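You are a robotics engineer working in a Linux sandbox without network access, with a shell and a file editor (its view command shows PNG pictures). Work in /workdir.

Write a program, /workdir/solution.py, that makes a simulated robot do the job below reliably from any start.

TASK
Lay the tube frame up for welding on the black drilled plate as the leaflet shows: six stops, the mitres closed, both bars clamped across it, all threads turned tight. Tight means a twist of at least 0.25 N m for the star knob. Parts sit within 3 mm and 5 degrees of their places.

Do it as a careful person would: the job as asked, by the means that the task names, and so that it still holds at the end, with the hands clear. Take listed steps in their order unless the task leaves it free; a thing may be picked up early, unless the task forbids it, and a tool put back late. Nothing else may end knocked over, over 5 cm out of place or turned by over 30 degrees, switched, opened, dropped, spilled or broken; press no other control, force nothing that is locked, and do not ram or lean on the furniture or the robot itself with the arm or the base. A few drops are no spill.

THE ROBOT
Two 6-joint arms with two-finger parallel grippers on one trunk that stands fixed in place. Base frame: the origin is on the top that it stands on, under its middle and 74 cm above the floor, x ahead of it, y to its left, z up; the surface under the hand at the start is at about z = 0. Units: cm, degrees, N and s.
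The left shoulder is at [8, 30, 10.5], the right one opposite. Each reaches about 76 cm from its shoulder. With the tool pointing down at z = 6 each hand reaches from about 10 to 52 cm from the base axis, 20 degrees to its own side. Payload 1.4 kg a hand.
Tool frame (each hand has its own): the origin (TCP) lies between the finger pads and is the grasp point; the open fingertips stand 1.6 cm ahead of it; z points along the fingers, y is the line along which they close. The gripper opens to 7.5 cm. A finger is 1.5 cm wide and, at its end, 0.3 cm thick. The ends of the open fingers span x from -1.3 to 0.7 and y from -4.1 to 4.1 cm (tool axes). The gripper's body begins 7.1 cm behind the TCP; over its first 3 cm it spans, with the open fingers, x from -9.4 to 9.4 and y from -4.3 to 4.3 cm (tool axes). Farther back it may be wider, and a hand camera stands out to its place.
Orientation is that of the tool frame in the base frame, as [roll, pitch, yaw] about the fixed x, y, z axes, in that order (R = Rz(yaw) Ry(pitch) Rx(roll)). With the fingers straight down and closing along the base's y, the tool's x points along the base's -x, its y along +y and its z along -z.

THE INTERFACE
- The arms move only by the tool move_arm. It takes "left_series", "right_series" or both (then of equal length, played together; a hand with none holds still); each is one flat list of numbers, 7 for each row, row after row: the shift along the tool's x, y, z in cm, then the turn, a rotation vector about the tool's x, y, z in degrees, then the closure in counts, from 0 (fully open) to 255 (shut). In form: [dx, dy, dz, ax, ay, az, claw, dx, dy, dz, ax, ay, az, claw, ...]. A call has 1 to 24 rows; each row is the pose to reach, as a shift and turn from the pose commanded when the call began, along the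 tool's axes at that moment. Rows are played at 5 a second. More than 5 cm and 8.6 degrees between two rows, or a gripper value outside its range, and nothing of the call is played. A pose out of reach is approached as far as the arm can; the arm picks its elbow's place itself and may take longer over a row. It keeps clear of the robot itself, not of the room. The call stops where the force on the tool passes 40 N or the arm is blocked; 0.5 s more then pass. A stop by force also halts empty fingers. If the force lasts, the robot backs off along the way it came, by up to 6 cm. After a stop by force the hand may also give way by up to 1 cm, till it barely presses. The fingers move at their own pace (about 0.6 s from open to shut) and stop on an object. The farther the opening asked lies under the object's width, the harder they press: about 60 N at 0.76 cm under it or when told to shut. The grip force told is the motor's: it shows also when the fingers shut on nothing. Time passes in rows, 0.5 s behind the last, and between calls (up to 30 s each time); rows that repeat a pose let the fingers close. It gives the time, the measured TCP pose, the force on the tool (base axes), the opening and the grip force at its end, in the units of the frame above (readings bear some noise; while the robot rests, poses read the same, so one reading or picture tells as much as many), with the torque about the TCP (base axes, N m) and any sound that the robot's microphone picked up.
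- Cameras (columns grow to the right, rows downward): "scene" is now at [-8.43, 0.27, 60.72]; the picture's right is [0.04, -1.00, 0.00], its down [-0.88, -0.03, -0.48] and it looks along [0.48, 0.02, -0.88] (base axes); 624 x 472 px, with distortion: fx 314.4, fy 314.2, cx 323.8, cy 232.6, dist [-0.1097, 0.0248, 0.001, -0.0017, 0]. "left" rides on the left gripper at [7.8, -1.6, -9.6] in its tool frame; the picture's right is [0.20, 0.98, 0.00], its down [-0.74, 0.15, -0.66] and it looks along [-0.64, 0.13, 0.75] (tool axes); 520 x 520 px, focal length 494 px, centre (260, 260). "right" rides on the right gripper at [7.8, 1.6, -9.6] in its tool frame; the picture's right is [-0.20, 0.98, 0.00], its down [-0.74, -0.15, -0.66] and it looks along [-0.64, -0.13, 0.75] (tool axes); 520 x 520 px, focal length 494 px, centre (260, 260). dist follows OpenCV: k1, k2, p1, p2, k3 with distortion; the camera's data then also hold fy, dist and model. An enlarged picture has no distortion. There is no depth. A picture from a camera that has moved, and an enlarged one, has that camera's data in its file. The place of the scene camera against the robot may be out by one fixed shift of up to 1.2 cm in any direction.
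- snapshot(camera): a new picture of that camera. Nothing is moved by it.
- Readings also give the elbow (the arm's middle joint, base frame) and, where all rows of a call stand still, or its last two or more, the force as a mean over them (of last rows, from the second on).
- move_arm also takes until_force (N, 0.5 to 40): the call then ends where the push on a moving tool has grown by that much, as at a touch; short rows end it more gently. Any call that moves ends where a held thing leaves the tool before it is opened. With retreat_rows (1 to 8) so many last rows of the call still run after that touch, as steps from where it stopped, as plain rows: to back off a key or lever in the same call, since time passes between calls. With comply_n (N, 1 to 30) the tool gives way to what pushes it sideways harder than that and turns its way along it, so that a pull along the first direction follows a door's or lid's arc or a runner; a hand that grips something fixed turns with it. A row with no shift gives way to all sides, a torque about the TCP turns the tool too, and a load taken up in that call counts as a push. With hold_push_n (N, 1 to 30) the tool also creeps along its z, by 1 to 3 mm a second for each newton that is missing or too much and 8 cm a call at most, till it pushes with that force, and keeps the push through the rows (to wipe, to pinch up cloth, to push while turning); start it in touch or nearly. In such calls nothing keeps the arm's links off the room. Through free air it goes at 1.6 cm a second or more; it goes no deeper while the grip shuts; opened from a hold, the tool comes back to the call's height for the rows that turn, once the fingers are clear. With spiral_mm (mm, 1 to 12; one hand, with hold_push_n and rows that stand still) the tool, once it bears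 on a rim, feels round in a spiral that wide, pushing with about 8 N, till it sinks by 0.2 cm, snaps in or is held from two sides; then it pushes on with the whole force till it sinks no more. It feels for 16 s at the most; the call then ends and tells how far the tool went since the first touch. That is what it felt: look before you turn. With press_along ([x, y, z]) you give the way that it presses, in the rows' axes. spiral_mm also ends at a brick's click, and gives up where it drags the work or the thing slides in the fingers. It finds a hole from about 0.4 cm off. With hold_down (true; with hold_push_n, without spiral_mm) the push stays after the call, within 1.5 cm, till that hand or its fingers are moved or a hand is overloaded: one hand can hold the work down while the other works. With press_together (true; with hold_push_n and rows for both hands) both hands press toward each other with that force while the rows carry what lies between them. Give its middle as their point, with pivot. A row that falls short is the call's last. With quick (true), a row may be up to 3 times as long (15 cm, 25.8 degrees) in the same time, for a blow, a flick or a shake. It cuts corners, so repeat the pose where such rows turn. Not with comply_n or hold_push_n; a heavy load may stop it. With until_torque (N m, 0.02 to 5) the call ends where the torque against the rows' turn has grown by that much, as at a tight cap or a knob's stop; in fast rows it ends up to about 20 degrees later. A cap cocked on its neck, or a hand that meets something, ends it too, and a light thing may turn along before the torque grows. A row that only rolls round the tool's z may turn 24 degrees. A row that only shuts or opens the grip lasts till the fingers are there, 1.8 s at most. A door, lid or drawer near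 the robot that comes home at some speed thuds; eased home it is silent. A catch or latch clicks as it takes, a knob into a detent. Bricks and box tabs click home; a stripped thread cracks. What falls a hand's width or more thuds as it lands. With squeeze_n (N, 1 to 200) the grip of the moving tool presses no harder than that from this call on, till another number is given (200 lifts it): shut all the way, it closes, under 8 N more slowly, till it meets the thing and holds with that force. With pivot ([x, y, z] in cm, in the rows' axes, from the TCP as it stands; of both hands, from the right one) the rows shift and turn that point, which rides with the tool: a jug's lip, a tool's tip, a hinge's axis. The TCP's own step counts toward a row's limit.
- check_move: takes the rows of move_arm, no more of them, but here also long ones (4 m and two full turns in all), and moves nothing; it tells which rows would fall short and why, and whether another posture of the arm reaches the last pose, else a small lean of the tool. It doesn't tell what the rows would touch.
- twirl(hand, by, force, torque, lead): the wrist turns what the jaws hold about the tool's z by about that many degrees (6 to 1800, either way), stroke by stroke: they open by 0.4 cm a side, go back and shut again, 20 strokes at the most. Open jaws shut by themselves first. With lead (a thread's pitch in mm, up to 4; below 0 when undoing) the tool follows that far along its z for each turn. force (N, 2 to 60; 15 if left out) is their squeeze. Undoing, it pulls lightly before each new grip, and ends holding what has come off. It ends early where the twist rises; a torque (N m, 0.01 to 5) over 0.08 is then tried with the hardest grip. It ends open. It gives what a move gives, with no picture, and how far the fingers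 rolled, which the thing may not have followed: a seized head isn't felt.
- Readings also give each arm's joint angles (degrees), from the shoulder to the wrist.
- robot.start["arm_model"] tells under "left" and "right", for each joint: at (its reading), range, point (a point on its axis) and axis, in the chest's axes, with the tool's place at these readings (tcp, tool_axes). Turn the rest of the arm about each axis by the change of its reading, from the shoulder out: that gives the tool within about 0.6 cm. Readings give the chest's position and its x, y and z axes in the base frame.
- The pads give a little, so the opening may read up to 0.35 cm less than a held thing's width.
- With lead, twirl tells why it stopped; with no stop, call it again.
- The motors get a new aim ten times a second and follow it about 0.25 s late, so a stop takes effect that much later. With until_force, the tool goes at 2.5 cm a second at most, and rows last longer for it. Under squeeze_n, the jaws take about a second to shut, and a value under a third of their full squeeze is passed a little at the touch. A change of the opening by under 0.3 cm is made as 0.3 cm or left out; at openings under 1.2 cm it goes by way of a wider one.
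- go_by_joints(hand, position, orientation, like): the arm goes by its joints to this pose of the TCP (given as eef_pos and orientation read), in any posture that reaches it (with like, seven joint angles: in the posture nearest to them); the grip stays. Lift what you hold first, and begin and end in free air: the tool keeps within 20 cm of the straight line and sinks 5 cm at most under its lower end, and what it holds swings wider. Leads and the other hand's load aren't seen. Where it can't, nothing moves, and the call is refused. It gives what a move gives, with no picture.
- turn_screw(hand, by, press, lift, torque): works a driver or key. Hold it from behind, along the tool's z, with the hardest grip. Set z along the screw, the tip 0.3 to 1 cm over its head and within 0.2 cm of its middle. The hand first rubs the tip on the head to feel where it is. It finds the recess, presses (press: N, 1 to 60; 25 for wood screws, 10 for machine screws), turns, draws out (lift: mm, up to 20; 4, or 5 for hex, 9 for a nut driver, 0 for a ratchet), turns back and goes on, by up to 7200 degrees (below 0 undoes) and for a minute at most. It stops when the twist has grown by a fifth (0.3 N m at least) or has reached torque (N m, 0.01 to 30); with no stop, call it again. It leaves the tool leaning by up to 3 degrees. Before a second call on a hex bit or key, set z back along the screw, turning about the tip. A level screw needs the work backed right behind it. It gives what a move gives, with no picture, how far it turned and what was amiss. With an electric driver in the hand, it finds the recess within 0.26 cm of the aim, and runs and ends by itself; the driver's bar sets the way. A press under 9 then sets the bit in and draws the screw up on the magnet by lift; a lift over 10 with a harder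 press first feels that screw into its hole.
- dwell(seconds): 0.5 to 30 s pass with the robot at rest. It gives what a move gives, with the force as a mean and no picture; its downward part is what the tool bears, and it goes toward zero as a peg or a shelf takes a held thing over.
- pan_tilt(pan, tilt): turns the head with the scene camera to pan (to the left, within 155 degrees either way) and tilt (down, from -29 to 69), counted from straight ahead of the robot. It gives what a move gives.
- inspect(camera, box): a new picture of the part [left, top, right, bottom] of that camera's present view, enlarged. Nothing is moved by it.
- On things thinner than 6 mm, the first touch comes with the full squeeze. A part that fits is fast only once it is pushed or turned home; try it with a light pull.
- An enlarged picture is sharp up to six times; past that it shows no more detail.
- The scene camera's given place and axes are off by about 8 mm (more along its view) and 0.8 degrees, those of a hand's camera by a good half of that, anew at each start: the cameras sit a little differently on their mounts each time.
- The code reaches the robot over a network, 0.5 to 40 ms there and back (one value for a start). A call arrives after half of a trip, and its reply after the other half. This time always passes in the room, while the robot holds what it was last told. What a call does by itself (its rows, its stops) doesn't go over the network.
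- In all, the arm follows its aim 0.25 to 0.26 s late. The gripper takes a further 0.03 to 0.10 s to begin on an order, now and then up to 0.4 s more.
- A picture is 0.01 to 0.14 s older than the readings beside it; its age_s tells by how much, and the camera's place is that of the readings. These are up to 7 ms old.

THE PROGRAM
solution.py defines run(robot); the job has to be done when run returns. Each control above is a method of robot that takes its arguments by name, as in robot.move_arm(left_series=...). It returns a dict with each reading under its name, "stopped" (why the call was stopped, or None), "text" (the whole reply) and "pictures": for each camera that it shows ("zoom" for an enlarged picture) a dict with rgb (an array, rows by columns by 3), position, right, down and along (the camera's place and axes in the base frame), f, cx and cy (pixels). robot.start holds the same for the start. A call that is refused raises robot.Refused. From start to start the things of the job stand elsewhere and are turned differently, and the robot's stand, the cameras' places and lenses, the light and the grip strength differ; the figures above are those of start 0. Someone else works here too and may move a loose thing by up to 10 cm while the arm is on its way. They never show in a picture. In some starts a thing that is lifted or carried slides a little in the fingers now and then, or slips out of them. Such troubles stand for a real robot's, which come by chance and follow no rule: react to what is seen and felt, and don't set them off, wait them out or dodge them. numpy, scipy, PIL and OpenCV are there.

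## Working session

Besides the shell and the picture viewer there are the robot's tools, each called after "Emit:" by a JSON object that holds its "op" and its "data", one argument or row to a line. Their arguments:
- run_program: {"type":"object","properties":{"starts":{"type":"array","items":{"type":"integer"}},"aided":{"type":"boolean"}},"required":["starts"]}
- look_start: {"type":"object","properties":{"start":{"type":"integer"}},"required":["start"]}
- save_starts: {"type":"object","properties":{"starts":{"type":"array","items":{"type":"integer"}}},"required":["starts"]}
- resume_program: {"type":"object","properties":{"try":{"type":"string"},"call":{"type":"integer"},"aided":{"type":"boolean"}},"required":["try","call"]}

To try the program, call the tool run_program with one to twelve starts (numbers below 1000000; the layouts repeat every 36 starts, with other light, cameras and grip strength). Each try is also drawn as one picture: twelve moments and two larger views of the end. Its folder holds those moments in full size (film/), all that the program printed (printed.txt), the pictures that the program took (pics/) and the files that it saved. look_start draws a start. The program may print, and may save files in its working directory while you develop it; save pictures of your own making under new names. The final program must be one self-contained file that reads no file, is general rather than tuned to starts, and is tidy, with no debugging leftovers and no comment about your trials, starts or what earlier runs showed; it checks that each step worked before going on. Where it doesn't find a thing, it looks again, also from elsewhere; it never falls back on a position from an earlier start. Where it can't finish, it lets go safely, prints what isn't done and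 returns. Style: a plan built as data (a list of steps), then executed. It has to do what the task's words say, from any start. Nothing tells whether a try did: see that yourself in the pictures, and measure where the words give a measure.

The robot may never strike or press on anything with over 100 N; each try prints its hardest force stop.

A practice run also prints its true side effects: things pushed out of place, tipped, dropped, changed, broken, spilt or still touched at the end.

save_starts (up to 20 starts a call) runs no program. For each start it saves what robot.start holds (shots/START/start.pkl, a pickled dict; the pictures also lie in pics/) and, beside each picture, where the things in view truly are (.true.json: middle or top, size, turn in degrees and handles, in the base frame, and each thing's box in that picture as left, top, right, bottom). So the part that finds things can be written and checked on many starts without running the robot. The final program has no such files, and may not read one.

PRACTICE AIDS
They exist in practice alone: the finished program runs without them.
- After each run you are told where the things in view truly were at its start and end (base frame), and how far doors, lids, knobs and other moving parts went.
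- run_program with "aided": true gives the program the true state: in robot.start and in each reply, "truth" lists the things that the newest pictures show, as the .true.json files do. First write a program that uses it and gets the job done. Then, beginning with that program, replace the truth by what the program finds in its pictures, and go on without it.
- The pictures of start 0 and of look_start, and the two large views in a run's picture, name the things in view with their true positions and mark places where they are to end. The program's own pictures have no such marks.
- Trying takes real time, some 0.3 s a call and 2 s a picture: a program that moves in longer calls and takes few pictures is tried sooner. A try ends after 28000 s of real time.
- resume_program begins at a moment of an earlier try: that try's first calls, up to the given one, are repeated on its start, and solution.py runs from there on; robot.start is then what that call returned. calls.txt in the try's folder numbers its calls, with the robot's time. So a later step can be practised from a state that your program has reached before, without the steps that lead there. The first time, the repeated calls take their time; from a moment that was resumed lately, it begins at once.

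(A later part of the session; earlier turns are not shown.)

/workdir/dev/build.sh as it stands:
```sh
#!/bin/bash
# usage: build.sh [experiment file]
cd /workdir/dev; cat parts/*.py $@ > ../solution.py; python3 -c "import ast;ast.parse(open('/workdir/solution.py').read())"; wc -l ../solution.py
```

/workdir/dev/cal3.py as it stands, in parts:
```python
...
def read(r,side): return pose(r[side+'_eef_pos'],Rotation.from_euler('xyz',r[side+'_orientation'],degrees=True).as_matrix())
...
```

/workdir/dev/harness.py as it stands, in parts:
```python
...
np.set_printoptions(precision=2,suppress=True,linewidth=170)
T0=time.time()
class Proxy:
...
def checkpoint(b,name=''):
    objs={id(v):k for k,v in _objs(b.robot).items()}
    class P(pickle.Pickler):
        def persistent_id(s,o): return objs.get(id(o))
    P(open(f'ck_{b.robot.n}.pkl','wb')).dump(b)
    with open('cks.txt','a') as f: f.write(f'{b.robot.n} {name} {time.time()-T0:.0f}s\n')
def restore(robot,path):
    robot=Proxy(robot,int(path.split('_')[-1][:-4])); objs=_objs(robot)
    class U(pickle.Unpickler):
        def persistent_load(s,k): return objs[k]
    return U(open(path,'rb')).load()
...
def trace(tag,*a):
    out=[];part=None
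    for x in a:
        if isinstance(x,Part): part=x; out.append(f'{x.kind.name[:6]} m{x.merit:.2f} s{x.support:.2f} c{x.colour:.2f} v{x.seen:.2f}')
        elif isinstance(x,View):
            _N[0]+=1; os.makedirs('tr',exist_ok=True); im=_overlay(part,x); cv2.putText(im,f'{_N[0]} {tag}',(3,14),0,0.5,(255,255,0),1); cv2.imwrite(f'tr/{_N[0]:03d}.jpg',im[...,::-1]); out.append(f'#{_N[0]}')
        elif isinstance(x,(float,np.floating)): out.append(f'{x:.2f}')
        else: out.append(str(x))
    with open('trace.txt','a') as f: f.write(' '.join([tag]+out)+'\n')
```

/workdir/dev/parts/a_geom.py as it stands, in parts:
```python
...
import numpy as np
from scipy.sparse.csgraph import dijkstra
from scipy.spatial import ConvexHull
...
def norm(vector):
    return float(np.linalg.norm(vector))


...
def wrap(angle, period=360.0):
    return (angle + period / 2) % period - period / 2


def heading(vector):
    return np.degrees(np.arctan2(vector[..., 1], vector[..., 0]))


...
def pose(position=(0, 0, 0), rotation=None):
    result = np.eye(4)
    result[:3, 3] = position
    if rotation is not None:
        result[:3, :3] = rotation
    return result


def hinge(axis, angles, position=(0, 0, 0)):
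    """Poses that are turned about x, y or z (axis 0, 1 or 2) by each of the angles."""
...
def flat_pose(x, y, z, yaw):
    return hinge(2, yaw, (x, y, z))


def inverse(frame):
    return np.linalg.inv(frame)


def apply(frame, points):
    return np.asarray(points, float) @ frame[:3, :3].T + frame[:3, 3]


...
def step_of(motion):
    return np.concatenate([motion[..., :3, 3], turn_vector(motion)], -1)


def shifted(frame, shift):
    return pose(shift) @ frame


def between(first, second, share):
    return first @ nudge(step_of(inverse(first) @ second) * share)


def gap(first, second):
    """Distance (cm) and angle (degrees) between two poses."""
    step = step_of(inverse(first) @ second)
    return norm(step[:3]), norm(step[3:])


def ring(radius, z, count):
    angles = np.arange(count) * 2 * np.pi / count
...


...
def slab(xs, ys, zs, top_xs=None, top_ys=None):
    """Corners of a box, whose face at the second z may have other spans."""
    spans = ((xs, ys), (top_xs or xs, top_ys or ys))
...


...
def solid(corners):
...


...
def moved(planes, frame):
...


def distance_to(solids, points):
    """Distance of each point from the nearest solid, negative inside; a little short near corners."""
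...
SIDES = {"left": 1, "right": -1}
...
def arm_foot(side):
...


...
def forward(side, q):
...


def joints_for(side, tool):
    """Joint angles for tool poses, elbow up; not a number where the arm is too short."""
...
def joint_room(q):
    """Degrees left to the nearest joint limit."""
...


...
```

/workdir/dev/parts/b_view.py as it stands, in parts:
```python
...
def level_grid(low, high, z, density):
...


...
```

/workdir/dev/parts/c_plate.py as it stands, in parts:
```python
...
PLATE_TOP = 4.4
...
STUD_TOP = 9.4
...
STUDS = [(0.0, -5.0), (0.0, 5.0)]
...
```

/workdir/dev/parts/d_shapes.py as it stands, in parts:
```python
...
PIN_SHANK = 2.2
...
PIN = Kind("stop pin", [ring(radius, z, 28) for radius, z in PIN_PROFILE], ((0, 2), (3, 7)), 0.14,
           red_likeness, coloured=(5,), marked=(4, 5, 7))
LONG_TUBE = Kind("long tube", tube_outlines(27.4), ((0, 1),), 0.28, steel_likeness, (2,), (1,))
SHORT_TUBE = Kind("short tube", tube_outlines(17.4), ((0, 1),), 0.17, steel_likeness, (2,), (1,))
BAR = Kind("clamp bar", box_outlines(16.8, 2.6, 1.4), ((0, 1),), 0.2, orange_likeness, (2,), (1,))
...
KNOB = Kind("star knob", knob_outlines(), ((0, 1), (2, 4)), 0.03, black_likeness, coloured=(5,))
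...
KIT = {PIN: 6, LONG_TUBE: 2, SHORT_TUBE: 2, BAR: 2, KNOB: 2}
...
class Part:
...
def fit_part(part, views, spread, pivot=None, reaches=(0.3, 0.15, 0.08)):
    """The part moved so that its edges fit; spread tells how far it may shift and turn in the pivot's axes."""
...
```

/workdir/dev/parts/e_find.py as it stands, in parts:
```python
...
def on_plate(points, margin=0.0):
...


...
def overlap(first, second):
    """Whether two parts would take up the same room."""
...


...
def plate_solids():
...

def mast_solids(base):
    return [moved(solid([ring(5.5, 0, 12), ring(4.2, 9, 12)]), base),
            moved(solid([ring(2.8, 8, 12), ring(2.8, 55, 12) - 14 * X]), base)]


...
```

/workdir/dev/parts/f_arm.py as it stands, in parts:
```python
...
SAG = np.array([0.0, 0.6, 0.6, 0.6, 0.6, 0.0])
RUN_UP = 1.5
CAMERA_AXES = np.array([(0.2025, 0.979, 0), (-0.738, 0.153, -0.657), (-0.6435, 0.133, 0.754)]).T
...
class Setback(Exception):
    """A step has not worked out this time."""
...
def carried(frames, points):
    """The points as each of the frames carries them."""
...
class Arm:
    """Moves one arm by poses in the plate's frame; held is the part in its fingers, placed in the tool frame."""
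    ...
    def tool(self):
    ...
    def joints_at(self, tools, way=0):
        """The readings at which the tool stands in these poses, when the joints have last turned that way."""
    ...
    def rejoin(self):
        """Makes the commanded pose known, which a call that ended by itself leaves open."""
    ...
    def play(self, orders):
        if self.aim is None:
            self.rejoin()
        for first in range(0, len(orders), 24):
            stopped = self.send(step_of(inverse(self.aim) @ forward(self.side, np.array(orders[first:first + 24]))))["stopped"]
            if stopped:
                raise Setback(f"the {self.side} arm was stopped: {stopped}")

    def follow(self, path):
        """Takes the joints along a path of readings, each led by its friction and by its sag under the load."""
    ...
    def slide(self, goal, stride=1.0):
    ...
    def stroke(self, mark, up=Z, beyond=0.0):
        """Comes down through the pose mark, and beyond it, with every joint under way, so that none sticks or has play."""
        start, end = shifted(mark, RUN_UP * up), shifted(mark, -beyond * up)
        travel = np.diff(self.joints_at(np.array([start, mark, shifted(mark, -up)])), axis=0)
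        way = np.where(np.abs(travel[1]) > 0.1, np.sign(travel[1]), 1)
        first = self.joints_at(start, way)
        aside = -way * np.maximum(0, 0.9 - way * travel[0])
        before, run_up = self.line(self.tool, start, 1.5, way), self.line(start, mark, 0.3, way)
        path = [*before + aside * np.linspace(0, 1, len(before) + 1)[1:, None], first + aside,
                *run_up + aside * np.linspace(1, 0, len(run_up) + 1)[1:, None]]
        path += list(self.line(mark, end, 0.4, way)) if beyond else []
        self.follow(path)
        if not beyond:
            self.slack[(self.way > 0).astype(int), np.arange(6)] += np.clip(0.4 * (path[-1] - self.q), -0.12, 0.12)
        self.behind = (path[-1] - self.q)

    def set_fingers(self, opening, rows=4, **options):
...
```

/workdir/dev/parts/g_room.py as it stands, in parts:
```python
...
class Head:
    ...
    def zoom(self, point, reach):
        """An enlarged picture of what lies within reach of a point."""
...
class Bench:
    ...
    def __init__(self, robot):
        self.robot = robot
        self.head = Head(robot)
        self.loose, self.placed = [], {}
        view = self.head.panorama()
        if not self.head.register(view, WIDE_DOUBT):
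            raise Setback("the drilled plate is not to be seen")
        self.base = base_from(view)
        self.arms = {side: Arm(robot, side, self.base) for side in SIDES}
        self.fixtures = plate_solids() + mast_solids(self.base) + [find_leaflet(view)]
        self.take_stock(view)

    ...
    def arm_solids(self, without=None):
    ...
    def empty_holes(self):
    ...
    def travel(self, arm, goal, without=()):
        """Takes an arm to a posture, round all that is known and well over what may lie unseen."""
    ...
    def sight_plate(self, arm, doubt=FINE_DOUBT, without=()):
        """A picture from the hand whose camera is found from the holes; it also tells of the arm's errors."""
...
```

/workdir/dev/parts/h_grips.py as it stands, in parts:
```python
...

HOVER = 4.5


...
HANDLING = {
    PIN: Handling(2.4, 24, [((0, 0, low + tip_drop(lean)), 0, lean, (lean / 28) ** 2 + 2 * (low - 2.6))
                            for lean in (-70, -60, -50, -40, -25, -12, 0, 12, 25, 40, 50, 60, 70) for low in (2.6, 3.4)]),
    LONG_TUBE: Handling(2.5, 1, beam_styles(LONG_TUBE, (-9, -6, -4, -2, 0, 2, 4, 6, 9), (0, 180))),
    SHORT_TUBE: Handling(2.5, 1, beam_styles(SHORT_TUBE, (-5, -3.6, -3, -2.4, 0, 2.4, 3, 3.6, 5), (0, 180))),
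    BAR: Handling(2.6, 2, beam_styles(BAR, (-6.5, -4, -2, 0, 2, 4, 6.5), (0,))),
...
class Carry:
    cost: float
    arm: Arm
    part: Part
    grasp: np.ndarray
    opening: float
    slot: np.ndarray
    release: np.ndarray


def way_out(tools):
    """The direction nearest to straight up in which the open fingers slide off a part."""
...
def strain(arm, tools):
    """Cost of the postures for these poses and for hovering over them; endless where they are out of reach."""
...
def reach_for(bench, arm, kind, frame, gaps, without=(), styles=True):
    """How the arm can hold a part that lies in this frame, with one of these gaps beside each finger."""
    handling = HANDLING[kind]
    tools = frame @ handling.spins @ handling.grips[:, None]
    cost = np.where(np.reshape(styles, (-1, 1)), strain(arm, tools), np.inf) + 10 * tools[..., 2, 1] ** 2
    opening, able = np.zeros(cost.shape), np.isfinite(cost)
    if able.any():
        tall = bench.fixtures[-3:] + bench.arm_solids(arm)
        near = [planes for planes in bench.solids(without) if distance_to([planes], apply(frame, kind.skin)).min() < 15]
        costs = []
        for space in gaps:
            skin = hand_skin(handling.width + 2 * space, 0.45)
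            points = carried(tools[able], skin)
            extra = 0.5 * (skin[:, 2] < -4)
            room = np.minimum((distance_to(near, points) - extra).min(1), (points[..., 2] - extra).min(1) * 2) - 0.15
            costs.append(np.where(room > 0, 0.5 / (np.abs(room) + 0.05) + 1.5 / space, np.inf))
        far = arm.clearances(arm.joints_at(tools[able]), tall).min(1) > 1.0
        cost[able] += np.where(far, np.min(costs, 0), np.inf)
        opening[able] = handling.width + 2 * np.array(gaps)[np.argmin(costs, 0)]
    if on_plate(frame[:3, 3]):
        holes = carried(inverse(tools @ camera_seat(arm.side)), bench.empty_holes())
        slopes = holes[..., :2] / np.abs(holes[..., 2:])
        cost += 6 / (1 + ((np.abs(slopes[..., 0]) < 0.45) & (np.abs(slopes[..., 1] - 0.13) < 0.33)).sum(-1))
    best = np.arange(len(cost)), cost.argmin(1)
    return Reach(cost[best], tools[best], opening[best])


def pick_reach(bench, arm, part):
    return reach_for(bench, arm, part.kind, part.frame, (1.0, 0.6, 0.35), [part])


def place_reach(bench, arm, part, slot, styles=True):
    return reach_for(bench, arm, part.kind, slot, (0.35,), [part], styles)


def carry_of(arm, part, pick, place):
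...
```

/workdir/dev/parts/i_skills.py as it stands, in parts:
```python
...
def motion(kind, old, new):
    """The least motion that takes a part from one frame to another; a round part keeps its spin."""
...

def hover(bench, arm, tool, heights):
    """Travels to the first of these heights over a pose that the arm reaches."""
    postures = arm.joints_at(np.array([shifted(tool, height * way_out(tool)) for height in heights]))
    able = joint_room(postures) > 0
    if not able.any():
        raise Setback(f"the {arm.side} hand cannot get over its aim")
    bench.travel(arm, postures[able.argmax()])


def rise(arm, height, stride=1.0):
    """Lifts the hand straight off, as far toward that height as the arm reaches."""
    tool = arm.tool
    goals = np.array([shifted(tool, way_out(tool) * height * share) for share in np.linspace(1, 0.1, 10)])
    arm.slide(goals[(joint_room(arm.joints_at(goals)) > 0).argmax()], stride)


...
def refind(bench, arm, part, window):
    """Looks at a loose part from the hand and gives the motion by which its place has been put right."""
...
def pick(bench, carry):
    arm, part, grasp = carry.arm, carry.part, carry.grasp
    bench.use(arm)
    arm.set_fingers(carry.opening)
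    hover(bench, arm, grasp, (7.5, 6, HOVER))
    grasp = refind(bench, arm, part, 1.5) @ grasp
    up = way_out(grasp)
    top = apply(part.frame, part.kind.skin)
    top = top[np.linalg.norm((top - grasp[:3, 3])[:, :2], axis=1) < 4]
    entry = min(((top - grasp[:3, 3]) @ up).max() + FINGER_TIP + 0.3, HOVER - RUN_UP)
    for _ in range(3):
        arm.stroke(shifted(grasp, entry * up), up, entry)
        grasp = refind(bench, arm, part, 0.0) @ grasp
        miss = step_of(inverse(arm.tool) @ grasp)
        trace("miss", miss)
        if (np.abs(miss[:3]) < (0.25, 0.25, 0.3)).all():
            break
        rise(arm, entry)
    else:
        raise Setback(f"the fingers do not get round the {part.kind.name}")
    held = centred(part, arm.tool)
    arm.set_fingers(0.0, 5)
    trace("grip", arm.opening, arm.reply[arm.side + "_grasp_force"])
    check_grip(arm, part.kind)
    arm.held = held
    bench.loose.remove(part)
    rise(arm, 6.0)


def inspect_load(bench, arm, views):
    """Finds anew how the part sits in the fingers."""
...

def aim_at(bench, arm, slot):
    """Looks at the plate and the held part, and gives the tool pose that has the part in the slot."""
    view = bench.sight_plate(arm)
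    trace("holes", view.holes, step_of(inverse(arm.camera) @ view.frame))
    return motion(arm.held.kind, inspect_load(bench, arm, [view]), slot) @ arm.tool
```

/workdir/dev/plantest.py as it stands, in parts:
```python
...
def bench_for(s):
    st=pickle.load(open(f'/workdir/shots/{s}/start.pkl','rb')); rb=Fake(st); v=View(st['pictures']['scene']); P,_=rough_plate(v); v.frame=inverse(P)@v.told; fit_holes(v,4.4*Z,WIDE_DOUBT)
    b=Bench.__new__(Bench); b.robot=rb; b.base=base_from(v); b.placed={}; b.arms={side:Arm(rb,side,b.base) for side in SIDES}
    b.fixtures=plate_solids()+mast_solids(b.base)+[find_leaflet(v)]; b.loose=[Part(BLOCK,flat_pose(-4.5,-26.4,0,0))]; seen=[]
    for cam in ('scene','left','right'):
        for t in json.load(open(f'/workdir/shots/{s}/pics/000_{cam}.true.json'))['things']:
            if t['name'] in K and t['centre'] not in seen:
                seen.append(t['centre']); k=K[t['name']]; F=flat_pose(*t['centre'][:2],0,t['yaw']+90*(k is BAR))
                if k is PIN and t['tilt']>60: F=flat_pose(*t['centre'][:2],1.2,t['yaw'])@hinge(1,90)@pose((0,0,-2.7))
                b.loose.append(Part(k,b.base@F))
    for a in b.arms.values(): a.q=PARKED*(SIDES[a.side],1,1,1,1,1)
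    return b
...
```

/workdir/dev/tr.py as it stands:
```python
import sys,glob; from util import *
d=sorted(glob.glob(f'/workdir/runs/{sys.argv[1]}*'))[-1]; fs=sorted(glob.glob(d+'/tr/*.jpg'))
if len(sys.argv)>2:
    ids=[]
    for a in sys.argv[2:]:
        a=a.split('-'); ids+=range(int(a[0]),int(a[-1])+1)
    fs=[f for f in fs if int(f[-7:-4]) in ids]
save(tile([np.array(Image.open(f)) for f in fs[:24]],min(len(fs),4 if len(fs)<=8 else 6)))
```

```bash
cd /workdir/dev; cat ../runs/015_start0/trace.txt ../runs/015_start0/cks.txt; python3 tr.py 015
```

```text
cal [-0.33  0.16 -0.46  0.25 -0.6   1.26  0.   -0.04 -0.5  -0.67 -2.35 -1.35 -0.14 -0.3  -0.04 -0.05  0.12  0.2   0.   -0.03 -0.06 -0.03  0.05 -0.   -0.02 -0.    0.02 -0.01
  0.01  0.02] [1.66 1.13 2.14 6.41 4.73 1.42 3.28 2.24 2.41]
cal [ 0.95 -0.63 -0.26 -0.41 -0.35  0.08  0.   -0.11 -0.7   1.72  2.14 -4.8   0.33  0.41  0.04  0.06  0.03  0.04  0.   -0.   -0.03 -0.    0.05 -0.   -0.02  0.    0.   -0.01
  0.    0.02] [2.41 5.29 7.39 0.73 5.91 9.17 1.87 3.4  0.93]
refind stop p m0.79 s0.80 c1.00 v0.91 #1 [-0.01 -0.08 -0.04]
refind stop p m0.89 s0.89 c0.97 v1.00 #2 [-0.    0.03 -0.07]
miss [ 0.04 -0.    0.1  -0.06 -0.21  0.23]
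grip 2.30 60.00
holes 17 [ 0.07 -0.01 -0.02 -0.07 -0.11 -0.15]
load stop p m0.82 s0.90 c1.00 v0.63 #3 [-0.13 -0.   -0.08  0.22 -0.69 -0.04]
holes 13 [-0.01  0.01 -0.03  0.06 -0.06 -0.05]
load stop p m0.88 s0.95 c1.00 v0.67 #4 [ 0.01  0.01 -0.03  0.03  0.17 -0.  ]
off [-0.05  0.14 -2.7 ] [-0.03  0.08 -0.02] [ 0.04 -0.01  0.03 -0.1   0.14  0.28]
holes 11 [ 0.    0.   -0.01 -0.01  0.    0.01]
load stop p m0.89 s0.97 c1.00 v0.64 #5 [ 0.   -0.    0.01  0.04 -0.05  0.  ]
off [ 0.06 -0.08 -2.59] [ 0.   -0.04  0.02] [-0.17 -0.28  0.06  0.03  0.02 -0.26]
in [-0.04 -0.    0.08] [-0.2, -0.6, 3.0]
holes 10 [ 0.03 -0.02 -0.01 -0.06 -0.05 -0.1 ]
load stop p m0.79 s0.98 c1.00 v0.35 #6 [-0.03 -0.01  0.06 -0.07  0.04  0.01]
off [ 0.03 -0.04 -0.05]
in [-0.1   0.    0.09] [1.2, -0.6, 8.0] t: 219.0
left_eef_pos: [-39.93, 60.95, 25.63]
left_orientation: [179.5, 49.6, -34.2]
left_force: [0.3, -0.1, -0.4]
left_moment: [0.05, -0.04, -0.01]
left_opening: 7.5
left_grasp_force: 0.0
left_joint angles: [-145.9, 39.3, 0.0, 31.7, 59.4, 90.5, 0.0]
left_elbow: [-9.5, 40.5, 30.9]
right_eef_pos: [19.87, -2.94, 7.14]
right_orientation: [-177.9, 13.5, -114.8]
right_force: [1.2, -0.6, 8.0]
right_moment: [0.0, -0.01, 0.04]
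right_opening: 2.3
right_grasp_force: 59.8
right_joint angles: [64.0, 5.2, 0.0, 110.7, 50.6, 91.8, -1.2]
right_elbow: [7.9, -26.1, 36.79]
right joints allow a turn about the tool's z of: [120.0, -120.0]
chest position: [-0.0, 0.0, 10.5]
chest axes: [[1.0, 0.0, 0.0], [0.0, 1.0, 0.0], [0.0, 0.0, 1.0]]
head pan, tilt: [2.1, 61.4]
holes 10 [-0.03  0.01  0.   -0.07 -0.02  0.11]
load stop p m0.83 s1.00 c1.00 v0.39 #7 [ 0.01 -0.   -0.02  0.07 -0.12 -0.02]
off [ 0.02 -0.02 -0.06]
end stop p m0.88 s0.91 c1.00 v0.85 #8 [-10.05 -10.01   2.36]
31 survey 84s
55 cal 169s
81 cal 261s
88 picked 294s
95 aimed 312s
```

View /tmp/m.png

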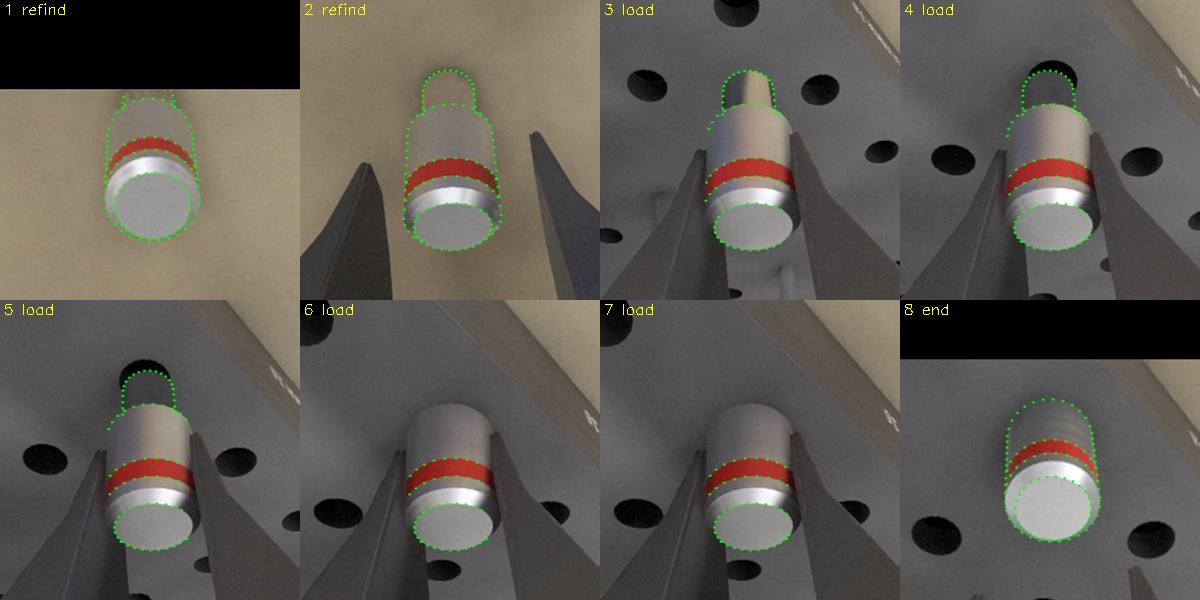

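```bash
cd /workdir/dev; python3 - <<'E'
p='/workdir/dev/parts/f_arm.py'; s=open(p).read()
s=s.replace("RUN_UP = 1.5","RUN_UP = 1.2")
open(p,'w').write(s)
p='/workdir/dev/parts/e_find.py'; s=open(p).read()
s=s.replace('''def mast_solids(base):
    return [moved(solid([ring(5.5, 0, 12), ring(4.2, 9, 12)]), base),
            moved(solid([ring(2.8, 8, 12), ring(2.8, 55, 12) - 14 * X]), base)]
''','''def stand_solids(base):
    """The plates under the arms, and the head's foot and mast."""
    pieces = [slab((-4, 4), (-10, 10), (0, 0.5)) + arm_foot(side) for side in SIDES]
    pieces += [[ring(5.5, 0, 12), ring(4.2, 9, 12)], [ring(2.8, 8, 12), ring(2.8, 55, 12) - 14 * X]]
    return [moved(solid(corners), base) for corners in pieces]
''')
open(p,'w').write(s)
p='/workdir/dev/parts/g_room.py'; s=open(p).read()
s=s.replace("mast_solids","stand_solids").replace("self.loose, self.placed = [], {}","self.loose, self.placed, self.failures = [], {}, []")
open(p,'w').write(s)
p='/workdir/dev/parts/h_grips.py'; s=open(p).read()
s=s.replace("HOVER = 4.5\n",'''HOVER = 4.8
TUBE_TOP = PLATE_TOP + 2.5
BAR_TOP = TUBE_TOP + 1.4
SLOTS = {
    PIN: [flat_pose(x, y, PLATE_TOP - PIN_SHANK, 0) for x, y in ((-10, -10), (-10, 10), (10, -10), (10, 10), (0, -15), (0, 15))],
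    LONG_TUBE: [flat_pose(7.45 * sign, 0, PLATE_TOP, 90 * sign) for sign in (-1, 1)],
    SHORT_TUBE: [flat_pose(0, 12.45 * sign, PLATE_TOP, 90 + 90 * sign) for sign in (-1, 1)],
    BAR: [flat_pose(*stud, TUBE_TOP, 0) for stud in STUDS],
    KNOB: [flat_pose(*stud, BAR_TOP, 0) for stud in STUDS],
}
''')
s=s.replace("""    slot: np.ndarray
    release: np.ndarray
""","""    slot: np.ndarray
    release: np.ndarray
    number: int = None
""")
s=s.replace("""    best = np.arange(len(cost)), cost.argmin(1)
""","""    for failed in bench.failures:
        apart = step_of(inverse(failed) @ tools) / np.repeat([1.5, 15], 3)
        cost += 6 * np.exp(-(apart ** 2).sum(-1) / 2)
    best = np.arange(len(cost)), cost.argmin(1)
""")
s+='''

def spots_for(bench, part):
    """Frames in which a part may be put by for a new grip: on the free table, and for a pin in a spare hole."""
    kind = part.kind
    yaws = np.arange(0, 180 if kind is BAR else 1 if kind is KNOB else 360, 20.0)
    rest = hinge(1, 90, (-2.7, 0, 1.2)) if kind is PIN else np.eye(4)
    places = apply(bench.base, level_grid((6, -56), (56, 57), 0, 1 / 3).reshape(-1, 3))
    solids = bench.solids([part]) + bench.arm_solids()
    places = places[(distance_to(solids, places) > 4) & (np.abs(places[:, 1]) < 48)]
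    frames = np.array([pose(place) for place in places])[:, None] @ hinge(2, yaws) @ rest
    frames = frames.reshape(-1, 4, 4)
    spine = np.outer(np.linspace(-0.5, 0.5, 9), kind.size * (X if kind.oblong else Z)) + kind.middle
    room = distance_to(solids, carried(frames, spine)).min(1) - kind.size[1] / 2
    frames, costs = frames[room > 1.5], 6 / room[room > 1.5] + 6 * (kind is PIN)
    if kind is PIN:
        spare = [pose(hole - PIN_SHANK * Z) for hole in bench.empty_holes()
                 if all(norm((hole - slot[:3, 3])[:2]) > 1 for slot in SLOTS[PIN])]
        frames, costs = np.concatenate([frames, spare]), np.append(costs, np.zeros(len(spare)))
    return frames, costs


def rough_costs(arm, kind, frames, style_costs):
    """What it costs at best to reach each of the frames with one of the cheapest styles, things around aside."""
    handling = HANDLING[kind]
    styles = np.argsort(style_costs)[:8 if kind.oblong else 3]
    styles = styles[np.isfinite(style_costs[styles])]
    spins = handling.spins[::max(1, len(handling.spins) // 8)]
    costs = np.full(len(frames), np.inf)
    for style in styles:
        tools = frames[:, None] @ spins @ handling.grips[style]
        upright = (np.abs(tools[..., 2, 1]) < 0.1) & (tools[..., 2, 0] > -0.77) & (tools[..., 2, 0] < 0.5) & (tools[..., 2, 2] < 0)
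        cost = np.full(upright.shape, np.inf)
        cost[upright] = strain(arm, tools[upright])
        costs = np.minimum(costs, cost.min(1) + style_costs[style])
    return costs


def plan_relay(bench, part, picks, places):
    """A carry to a spot from which the part can go on into a slot, or failing that comes nearer to the plate."""
    kind, own = part.kind, HANDLING[part.kind].costs
    frames, costs = spots_for(bench, part)
    there = np.min([rough_costs(arm, kind, frames, pick.cost + own) for arm, pick in picks.items()], 0)
    onward = np.min([rough_costs(arm, kind, frames, place.cost + own) for (arm, _), place in places.items()], 0)
    nearer = 60 + np.linalg.norm(frames[:, :2, 3] - (-20, 0), axis=1) / 2
    rough = costs + there + np.minimum(onward, nearer)
    options = []
    for spot in np.argsort(rough)[:30]:
        if np.isinf(rough[spot]) or sum(carry.cost < 60 for carry in options) >= 3:
            break
        carry = min((carry_of(arm, part, pick, place_reach(bench, arm, part, frames[spot], np.isfinite(pick.cost)))
                     for arm, pick in picks.items()), key=lambda carry: carry.cost)
        if np.isfinite(carry.cost):
            again = {arm: reach_for(bench, arm, kind, frames[spot], PICK_GAPS, [part]) for arm in picks}
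            rest = min((again[arm].cost + place.cost + own).min() for (arm, _), place in places.items())
            carry.cost += costs[spot] + min(rest, nearer[spot])
            options.append(carry)
    return min(options, key=lambda carry: carry.cost, default=None)


def plan_carry(bench, kind):
    """The next carry of a part of this kind: into an open slot where one grip does it, else to a spot between."""
    parts = [part for part in bench.loose if part.kind is kind]
    numbers = [number for number in range(KIT[kind]) if (kind, number) not in bench.placed]
    arms = list(bench.arms.values())
    picks = {part: {arm: pick_reach(bench, arm, part) for arm in arms} for part in parts}
    places = {(arm, number): place_reach(bench, arm, kind, SLOTS[kind][number], parts) for arm in arms for number in numbers}
    direct = [[min((carry_of(arm, part, picks[part][arm], places[arm, number]) for arm in arms), key=lambda carry: carry.cost)
               for number in numbers] for part in parts]
    costs = np.array([[min(carry.cost, RELAY_COST) for carry in row] for row in direct]).reshape(len(parts), len(numbers))
    pairs = sorted(zip(*linear_sum_assignment(costs)), key=lambda pair: costs[pair])
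    for row, column in pairs:
        carry = direct[row][column]
        carry.number = numbers[column]
        relay = plan_relay(bench, parts[row], picks[parts[row]], places) if carry.cost >= RELAY_COST else None
        if relay and relay.cost < carry.cost + 10:
            return relay
        if np.isfinite(carry.cost):
            return carry
    raise Setback(f"no {kind.name} is found that can be gripped")
'''
s=s.replace('''    return reach_for(bench, arm, part.kind, part.frame, (1.0, 0.6, 0.35), [part])''','''    return reach_for(bench, arm, part.kind, part.frame, PICK_GAPS, [part])''')
s=s.replace('''def place_reach(bench, arm, part, slot, styles=True):
    return reach_for(bench, arm, part.kind, slot, (0.35,), [part], styles)''','''def place_reach(bench, arm, kind, slot, parts, styles=True):
    """Parts that lie in the slot already are no obstacles."""
    gone = [part for part in parts if overlap(part, Part(kind, slot))]
    return reach_for(bench, arm, kind, slot, (RELEASE_GAP,), gone, styles)''')
s=s.replace("place_reach(bench, arm, part, frames[spot], np.isfinite(pick.cost))","place_reach(bench, arm, kind, frames[spot], [part], np.isfinite(pick.cost))")
s=s.replace("HOVER = 4.8\n","HOVER = 4.8\nPICK_GAPS = (1.0, 0.6, 0.35)\nRELEASE_GAP = 0.4\nRELAY_COST = 30.0\n")
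open(p,'w').write(s)
p='/workdir/dev/parts/a_geom.py'; s=open(p).read()
s=s.replace("from scipy.sparse.csgraph","from scipy.optimize import linear_sum_assignment\nfrom scipy.sparse.csgraph")
open(p,'w').write(s)
p='/workdir/dev/parts/i_skills.py'; s=open(p).read()
a=s.index("def hover("); b=s.index("def rise(")
s=s[:a]+'''def hover(bench, arm, tool, heights, back=0.0):
    """Travels to the first of these heights over a pose that the arm reaches; back draws the hand away from it too."""
    away = way_out(tool) - back * tool[:3, 2] * (1, 1, 0) * (tool[2, 0] < 0)
    postures = arm.joints_at(np.array([shifted(tool, height * away) for height in heights]))
    able = joint_room(postures) > 0
    if not able.any():
        raise Setback(f"the {arm.side} hand cannot get over its aim")
    bench.travel(arm, postures[able.argmax()])


'''+s[b:]
s=s.replace("""    hover(bench, arm, grasp, (7.5, 6, HOVER))
    grasp = refind(bench, arm, part, 1.5) @ grasp
""","""    bench.failures.append(grasp)
    hover(bench, arm, grasp, (7, 6, HOVER), back=1.0)
    grasp = refind(bench, arm, part, 1.5) @ grasp
    hover(bench, arm, grasp, (HOVER, HOVER - 0.7))
""")
s=s.replace("    bench.loose.remove(part)\n","    bench.loose.remove(part)\n    bench.failures.pop()\n")
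a=s.index("def aim_at(")
s=s[:a]+'''def end_views(bench, part):
    """Enlarged scene pictures of both ends of a tube or a bar."""
    views = [bench.head.zoom(apply(part.frame, part.kind.middle + sign * (part.kind.size[0] / 2 - 3) * X), 7) for sign in (-1, 1)]
    for view in views:
        view.screens = bench.solids([part]) + bench.arm_solids()
    return views


# ---------------------------------------------------------------- putting down


def aim_at(bench, arm, slot):
    """Looks at the plate and the held part, and gives the tool pose that has the part in the slot."""
    views = [bench.sight_plate(arm)]
    trace("holes", views[0].holes, step_of(inverse(arm.camera) @ views[0].frame))
    if arm.held.kind in (LONG_TUBE, SHORT_TUBE) and on_plate(slot[:3, 3]):
        views += end_views(bench, Part(arm.held.kind, arm.tool @ arm.held.frame))
    return motion(arm.held.kind, inspect_load(bench, arm, views), slot) @ arm.tool


def height_over(arm, goal):
    return arm.tool[2, 3] - goal[2, 3]


def feel_in(arm, goal, entry, width):
    """Circles on the rim with a light push till the part sinks in."""
    for radius in (0.6 * width, width):
        arm.follow(arm.joints_at(np.array([shifted(goal, step) for step in ring(radius, entry - 0.9, 14)])))
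        trace("feel", (arm.tool - goal)[:3, 3], arm.reply[arm.side + "_force"])
        if height_over(arm, goal) < entry - 0.45:
            return


def lower_in(bench, arm, slot, entry, slant=(0, 0, 0), width=0.3):
    """Brings the held part down into a slot, which it enters at that height; slant is its offset there."""
    up = Z + np.array(slant) / entry
    goal = aim_at(bench, arm, slot)
    for attempt in range(4):
        arm.stroke(shifted(goal, (entry + 0.4) * up), up)
        goal = aim_at(bench, arm, slot)
        trace("aim", (arm.tool - shifted(goal, (entry + 0.4) * up))[:3, 3], arm.behind)
        arm.stroke(shifted(goal, (entry + 0.4) * up), up, min(1.7, entry + 0.6))
        trace("enter", (arm.tool - goal)[:3, 3], arm.reply[arm.side + "_force"])
        if height_over(arm, goal) > entry - 0.75:
            feel_in(arm, goal, entry, width * (1 + attempt / 3))
        if height_over(arm, goal) < entry - 0.45:
            arm.slide(shifted(goal, -0.3 * up), 0.4)
            trace("down", (arm.tool - goal)[:3, 3], arm.reply[arm.side + "_force"])
            if height_over(arm, goal) > 0.3:
                feel_in(arm, goal, 0.2, 0.2)
            if height_over(arm, goal) < 0.4:
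                return goal
        arm.slide(shifted(goal, (entry + 1) * up))
    raise Setback(f"the {arm.held.kind.name} does not go into its place")


def let_go(bench, arm):
    """Opens the fingers and draws them off; gives the part as it is believed to lie."""
    part = Part(arm.held.kind, arm.tool @ arm.held.frame)
    arm.held = None
    arm.play([arm.q] * 2)
    arm.set_fingers(HANDLING[part.kind].width + 2 * RELEASE_GAP)
    bench.loose.append(part)
    rise(arm, 6.0, 0.7)
    return part


def measure(bench, arm, part):
    """Fits a part that lies on the plate, from the hand that hovers over it and from the head."""
    views = [bench.sight_plate(arm, without=[part])] + (end_views(bench, part) if part.kind.oblong else [])
    spread = (0.3, 0.3, 0.2, 0.5, 0.5, 2 if part.kind.oblong else 10 if part.kind is KNOB else 0.1)
    found = fit_part(part, views, spread)
    trace("measure", found, *views, found.frame[:3, 3], heading(found.frame[:3, 0]), found.tilt)
    if found.support < 0.4:
        raise Setback(f"the {part.kind.name} is not where it was put")
    part.frame = found.frame


def is_in(part, slot, within=0.28):
    step = step_of(inverse(slot) @ motion(part.kind, slot, part.frame) @ slot)
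    return norm(step[:3]) < within and norm(wrap(step[3:], 180 if part.kind is BAR else 360)) < 3.5


def put_by(bench, carry):
    """Sets a part down on the table."""
    arm = carry.arm
    goal = aim_at(bench, arm, carry.slot)
    arm.stroke(shifted(goal, 2.5 * Z), Z, 2.8)
    if height_over(arm, goal) > 0.5:
        rise(arm, 4.0)
        raise Setback(f"something is in the way of the {arm.held.kind.name}")


def seat_stop(bench, carry):
    lower_in(bench, carry.arm, carry.slot, PIN_SHANK)


def lay_long_tube(bench, carry):
    """Down inside the stops and out against them."""
    inward = carry.slot[:3, 1]
    lower_in(bench, carry.arm, shifted(carry.slot, -0.12 * inward), 3.2, 0.4 * inward)


def lay_short_tube(bench, carry):
    """Down close along its stop, and then in against the long tubes' mitres."""
    arm, inward = carry.arm, carry.slot[:3, 1]
    goal = lower_in(bench, arm, shifted(carry.slot, -0.04 * inward), 2.5)
    arm.slide(shifted(goal, 0.14 * inward - 0.1 * Z), 0.1)


def lay_bar(bench, carry):
    lower_in(bench, carry.arm, carry.slot, STUD_TOP - TUBE_TOP)


SETTERS = {PIN: seat_stop, LONG_TUBE: lay_long_tube, SHORT_TUBE: lay_short_tube, BAR: lay_bar}


def lay(bench, kind):
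    """Brings one more part of this kind into its place, by way of a spot between where one grip cannot do it."""
    for _ in range(4):
        carry = plan_carry(bench, kind)
        arm = carry.arm
        trace("carry", kind.name, arm.side, carry.number, carry.cost, carry.part.frame[:3, 3], carry.slot[:3, 3],
              arm.joints_at(carry.grasp).round(), arm.joints_at(carry.release).round(), carry.opening)
        pick(bench, carry)
        bench.failures.append(carry.release)
        hover(bench, arm, carry.release, (6, HOVER))
        on_table = not on_plate(carry.slot[:3, 3])
        (put_by if on_table else SETTERS[kind])(bench, carry)
        bench.failures.pop()
        part = let_go(bench, arm)
        if on_table:
            part.frame = carry.slot
            continue
        measure(bench, arm, part)
        if carry.number is not None and is_in(part, SLOTS[kind][carry.number]):
            bench.loose.remove(part)
            bench.placed[kind, carry.number] = part
            return
    raise Setback(f"a {kind.name} has not come to lie in its place")
'''
open(p,'w').write(s)
p='/workdir/dev/harness.py'; s=open(p).read()
s=s.replace("out=[];part=None","out=[];part=None")
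open(p,'w').write(s)
E
cat > exp9.py <<'E'
def run(robot):
    b=restore(robot,'/workdir/runs/015_start0/ck_81.pkl'); b.failures=[]; b.fixtures=plate_solids()+stand_solids(b.base)+b.fixtures[-1:]
    for kind in [PIN]*6+[LONG_TUBE]*2+[SHORT_TUBE]*2:
        lay(b,kind); checkpoint(b,kind.name)
E
./build.sh harness.py exp9.py
cat > /tmp/t9.py <<'E'
from plantest import *
import lib
for s in map(int,sys.argv[1:]):
    b=bench_for(s); b.failures=[]; print('start',s)
    for k in SLOTS:
        line=''; t0=time.time()
        for n in range(12):
            if not any(p.kind is k for p in b.loose): break
            try: c=plan_carry(b,k)
            except Setback as e: line+=' FAIL'; break
            line+=f" {c.arm.side[0]}{c.cost:.0f}"+('' if c.number is not None else f"@{c.slot[:3,3].round()}")
            c.part.frame=c.slot
            if c.number is not None: b.loose.remove(c.part); b.placed[k,c.number]=c.part
        print(' ',k.name,line,round(time.time()-t0))
E
sed -i 's/mast_solids/stand_solids/' plantest.py; cp /tmp/t9.py plan2.py; python3 plan2.py 5 15
```

```text
1798 ../solution.py
start 5
  stop pin  r8 r9 r9 r9 r9 r11 27
  long tube  l10 l15 4
  short tube  l21@[-22.  13.   0.] r11 l21@[-28.  22.   0.] r12 10
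  clamp bar  r9 r10 1
  star knob  r9 r9 2
start 15
  stop pin  l8 l9 l9 l9 r9 l10 48
  long tube  l10 l10 3
  short tube  l11 l12 1
  clamp bar  l10 r18@[-22. -21.  -0.] l9 3
  star knob  l10 r12 1
```

Emit:
{"op": "resume_program", "data": {
  "try": "015_start0",
  "call": 81,
  "aided": true
}}

```text
start 0: the program crashed; ended at 486 s after 142 calls; force stops 0; side effects: fx tube1 is still touched; picture: runs/016_start0/film.png
truly, at the start (base frame, cm): stop pin middle [38.0, -14.8, 2.7], turned -18.0 degrees; stop pin middle [37.7, -27.5, 2.7], turned 29.0 degrees; stop pin middle [10.0, 5.7, 2.7], turned 88.0 degrees; stop pin middle [50.9, -36.3, 2.7], turned 85.0 degrees; stop pin middle [44.1, -15.7, 2.7], turned 89.0 degrees; stop pin middle [24.1, -26.5, 2.7], turned 148.0 degrees; long mitred tube middle [28.3, 29.7, 1.3], turned 6.0 degrees; long mitred tube middle [35.4, 36.6, 1.3], turned 4.0 degrees; short mitred tube middle [26.8, 42.9, 1.3], turned -4.0 degrees; short mitred tube middle [36.9, 48.9, 1.3], turned -175.0 degrees; orange clamp bar middle [8.0, -14.3, 0.7], turned -132.0 degrees; orange clamp bar middle [20.6, -36.7, 0.7], turned -94.0 degrees; star knob middle [56.4, -20.0, 1.5], turned 64.0 degrees; frame leaflet middle [55.9, 11.0, 13.3], turned -84.0 degrees
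truly, at the end (base frame, cm): stop pin middle [39.5, -4.0, 5.0], turned 162.0 degrees; stop pin middle [19.5, -4.0, 5.0], turned 104.0 degrees; stop pin middle [29.5, 21.0, 5.0], turned 28.0 degrees; stop pin middle [39.5, 16.0, 5.0], turned 175.0 degrees; stop pin middle [29.5, -9.0, 5.0], turned -136.0 degrees; stop pin middle [19.5, 16.0, 5.0], turned -93.0 degrees; long mitred tube middle [28.3, 29.7, 1.3], turned 6.0 degrees; long mitred tube middle [37.0, 37.1, 23.0], turned 3.0 degrees; short mitred tube middle [26.8, 42.9, 1.3], turned -4.0 degrees; short mitred tube middle [36.9, 48.9, 1.3], turned -175.0 degrees; orange clamp bar middle [8.0, -14.3, 0.7], turned -132.0 degrees; orange clamp bar middle [20.6, -36.7, 0.7], turned -94.0 degrees; star knob middle [23.5, -43.3, 1.5], turned 85.0 degrees; star knob middle [56.4, -20.0, 1.5], turned 64.0 degrees; frame leaflet middle [55.9, 11.0, 13.3], turned -84.0 degrees
Traceback (most recent call last):
  File "solution.py", line 1798, in run
    lay(b,kind); checkpoint(b,kind.name)
    ~~~^^^^^^^^
  File "solution.py", line 1739, in lay
    hover(bench, arm, carry.release, (6, HOVER))
    ~~~~~^^^^^^^^^^^^^^^^^^^^^^^^^^^^^^^^^^^^^^^
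  File "solution.py", line 1520, in hover
    bench.travel(arm, postures[able.argmax()])
    ~~~~~~~~~~~~^^^^^^^^^^^^^^^^^^^^^^^^^^^^^^
  File "solution.py", line 1240, in travel
    arm.swing(posture)
    ~~~~~~~~~^^^^^^^^^
  File "solution.py", line 1051, in swing
    self.follow(np.linspace(self.q, goal, max(count, 1) + 1)[1:])
    ~~~~~~~~~~~^^^^^^^^^^^^^^^^^^^^^^^^^^^^^^^^^^^^^^^^^^^^^^^^^^
  File "solution.py", line 1044, in follow
    self.play(orders)
    ~~~~~~~~~^^^^^^^^
  File "solution.py", line 1032, in play
    stopped = self.send(step_of(inverse(self.aim) @ forward(self.side, np.array(orders[first:first + 24]))))["stopped"]
              ~~~~~~~~~^^^^^^^^^^^^^^^^^^^^^^^^^^^^^^^^^^^^^^^^^^^^^^^^^^^^^^^^^^^^^^^^^^^^^^^^^^^^^^^^^^^^^
  File "solution.py", line 1020, in send
    reply = self.note(self.robot.move_arm(**{self.side + "_series": rows.ravel().tolist()}, **options))
                      ~~~~~~~~~~~~~~~~~~~^^^^^^^^^^^^^^^^^^^^^^^^^^^^^^^^^^^^^^^^^^^^^^^^^^^^^^^^^^^^^
  File "solution.py", line 1762, in call
    r=f(**kw); s.n+=1
Refused: row 1 steps farther than a row can; nothing moved
```

```bash
cd /workdir/dev; grep -v -e '^holes' -e '^refind' -e '^load' ../runs/016_start0/trace.txt; tail -5 ../runs/016_start0/trace.txt; cat ../runs/016_start0/cks.txt; tail -8 ../runs/016_start0/calls.txt; tail -3 ../runs/016_start0/printed.txt; wc -l parts/*
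```

```text
carry stop pin right 0 7.97 [  8.19 -33.5   -0.01] [-10.  -10.    2.2] [  5.  10. 111.  46.  -6. -15.] [ 64.   5. 111.  50.  -3.   1.] 4.40
miss [-0.04  0.05 -0.01  0.21 -0.29  0.25]
grip 2.30 59.60
aim [ 0.03 -0.09  0.03] [-0.03 -0.3   0.24 -0.33  0.12  0.12]
enter [-0.02 -0.04  0.84] [0.4, -1.7, -1.5]
down [ 0.02 -0.06  0.11] [0.0, -0.7, 4.3]
measure stop p m0.88 s0.91 c1.00 v0.85 #5 [-10.01 -10.09   2.39] 74.34 0.26
carry stop pin right 4 8.25 [ 14.56 -21.73  -0.  ] [ -0.  -15.    2.2] [ 21.  29.  84.  60. -13. -60.] [ 45.   9. 106.  54.   7.  50.] 4.40
miss [ 0.02  0.1   0.13  0.4  -0.4  -0.05]
grip 2.30 60.90
aim [-0.1  -0.    0.03] [-0.06  0.03 -0.09  0.09 -0.1   0.05]
enter [-0.02  0.01  0.9 ] [-1.2, 0.0, 0.0]
down [-0.05 -0.01  0.06] [0.3, 0.1, 4.0]
measure stop p m0.79 s0.84 c1.00 v0.74 #10 [ -0.05 -15.02   2.33] 134.86 0.42
carry stop pin left 5 8.35 [-19.55  -0.34   0.01] [-0.  15.   2.2] [-79.  -4. 125.  51.  11.  49.] [-23.  -3. 119.  60.  -9. -66.] 4.40
miss [-0.09 -0.07 -0.05  0.16 -0.49  0.17]
grip 2.29 59.70
aim [-0.14 -0.06 -0.07] [-0.11 -0.11 -0.09 -0.02  0.37  0.11]
enter [-0.06  0.01  0.89] [-0.1, -0.2, -0.4]
down [-0.03 -0.02  0.1 ] [1.4, -0.9, 5.0]
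measure stop p m0.87 s0.92 c1.00 v0.74 #15 [ 0.01 15.11  2.32] -60.26 0.20
carry stop pin right 2 8.99 [  8.41 -20.81  -0.02] [ 10.  -10.    2.2] [ 26.  19.  99.  62. -14. -96.] [40. 34. 72. 67.  9. 69.] 4.40
miss [ 0.1   0.15  0.04  0.01 -0.01  0.34]
grip 2.27 59.60
aim [ 0.09  0.01 -0.27] [ 0.13 -0.33 -0.02 -0.02 -0.29 -0.23]
enter [-0.01 -0.03  0.78] [3.0, 1.0, -0.5]
down [-0.02 -0.05 -0.01] [3.2, 2.9, 2.7]
measure stop p m0.81 s0.86 c1.00 v0.74 #20 [  9.96 -10.07   2.34] 179.67 0.42
carry stop pin right 1 9.99 [ -5.45 -32.47  -0.01] [-10.   10.    2.2] [  23.  -13.  134.   68.  -25. -110.] [ 77.  39.  64.  57. -20. -40.] 4.40
miss [ 0.05  0.12 -0.16  0.01 -0.12  0.38]
grip 2.27 59.80
aim [-0.05 -0.22 -0.21] [-0.18  0.26 -0.94  0.17  0.03  0.01]
enter [-0.1  -0.25  2.18] [1.2, 3.0, 5.3]
feel [ 0.02 -0.08  1.31] [-0.2, 3.0, -0.7]
down [-0.06 -0.04  0.07] [-0.1, 1.0, 0.4]
measure stop p m0.87 s0.93 c1.00 v0.71 #25 [-10.03   9.97   2.33] 119.54 0.51
carry stop pin right 3 10.94 [ 21.37 -42.25  -0.01] [10.  10.   2.2] [ -5.  16. 111.  11.  -8.  -2.] [52. 44. 61. 34. 13. 23.] 4.40
miss [-0.06  0.09  0.17  0.07 -0.09  0.1 ]
grip 2.27 60.00
aim [-0.05 -0.25 -0.44] [ 0.02 -0.06 -0.55 -0.32  0.27 -0.12]
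enter [-0.02 -0.02  0.98] [2.4, 1.7, -1.1]
down [-0.12  0.06 -0.08] [-0.4, -0.1, -1.2]
measure stop p m0.73 s0.88 c0.87 v0.41 #30 [9.86 9.87 2.21] 89.65 0.41
carry long tube left 0 10.01 [ 5.89 30.59 -0.03] [-7.45  0.    4.4 ] [ 12.   3. 124.  35.  -1.  -7.] [-55.  -2. 117.  49. -10. -33.] 4.50
miss [-0.15 -0.08  0.05  0.51 -0.05  0.2 ]
grip 2.47 59.80
carry long tube left 0 10.01 [ 5.89 30.59 -0.03] [-7.45  0.    4.4 ] [ 12.   3. 124.  35.  -1.  -7.] [-55.  -2. 117.  49. -10. -33.] 4.50
refind long t m0.76 s0.95 c0.89 v0.62 #31 [ 0.01  0.06 -0.08]
refind long t m0.65 s0.99 c1.00 v0.53 #32 [ 0.13  0.01 -0.03]
miss [-0.15 -0.08  0.05  0.51 -0.05  0.2 ]
grip 2.47 59.80
100 stop pin 249s
119 stop pin 318s
143 stop pin 413s
167 stop pin 502s
188 stop pin 570s
208 stop pin 626s
215 475.8 s move_arm
216 475.8 s snapshot
217 476.8 s move_arm
218 479.8 s move_arm
219 479.8 s snapshot
220 481.5 s move_arm
221 483.2 s move_arm
222 485.5 s move_arm
Refused: row 1 steps farther than a row can; nothing moved
  273 parts/a_geom.py
  129 parts/b_view.py
  131 parts/c_plate.py
  212 parts/d_shapes.py
  140 parts/e_find.py
  260 parts/f_arm.py
  144 parts/g_room.py
  211 parts/h_grips.py
  252 parts/i_skills.py
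 1752 total
```

```bash
cd /workdir/dev; python3 - <<'E'
p='/workdir/dev/parts/f_arm.py'; s=open(p).read()
s=s.replace('''            self.rejoin()
        for first''','''            self.rejoin()
        if np.max(np.array(gap(self.aim, forward(self.side, orders[0]))) / (4.0, 7.5)) > 1:
            orders = [*np.linspace(joints_for(self.side, self.aim), orders[0], 4)[1:-1], *orders]
        for first''')
s=s.replace("np.clip(0.4 * (path[-1] - self.q), -0.12, 0.12)","np.clip(0.7 * (path[-1] - self.q), -0.6, 0.6)")
open(p,'w').write(s)
p='/workdir/dev/harness.py'; s=open(p).read()
s=s.replace("            r=f(**kw); s.n+=1\n","            t=time.time(); r=f(**kw); s.n+=1; e=TIMES.setdefault(name,[0,0.,0]); e[0]+=1; e[1]+=time.time()-t; e[2]+=len(kw.get('left_series') or kw.get('right_series') or [])//7\n")
s=s.replace("T0=time.time()","T0=time.time(); TIMES={}; LAGS=[]")
s=s.replace("{time.time()-T0:.0f}s\\n')","{time.time()-T0:.0f}s cpu {time.process_time():.0f} {[(k[:4],v[0],round(v[1]),v[2]) for k,v in TIMES.items()]}\\n')\n    pickle.dump(LAGS,open('lags.pkl','wb'))")
s+='''
_play=Arm.play
def _logged(s,orders):
    q0=s.q; _play(s,orders); LAGS.append(dict(side=s.side,orders=np.array(orders),q0=q0,q=s.q,way=s.way.copy(),payload=s.payload,by=[sys._getframe(k).f_code.co_name for k in (2,3)]))
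Arm.play=_logged
'''
open(p,'w').write(s)
E
cat > exp9.py <<'E'
def run(robot):
    b=restore(robot,'/workdir/runs/016_start0/ck_208.pkl')
    for kind in [LONG_TUBE]*2+[SHORT_TUBE]*2+[BAR]:
        lay(b,kind); checkpoint(b,kind.name)
E
./build.sh harness.py exp9.py
```

```text
1806 ../solution.py
```

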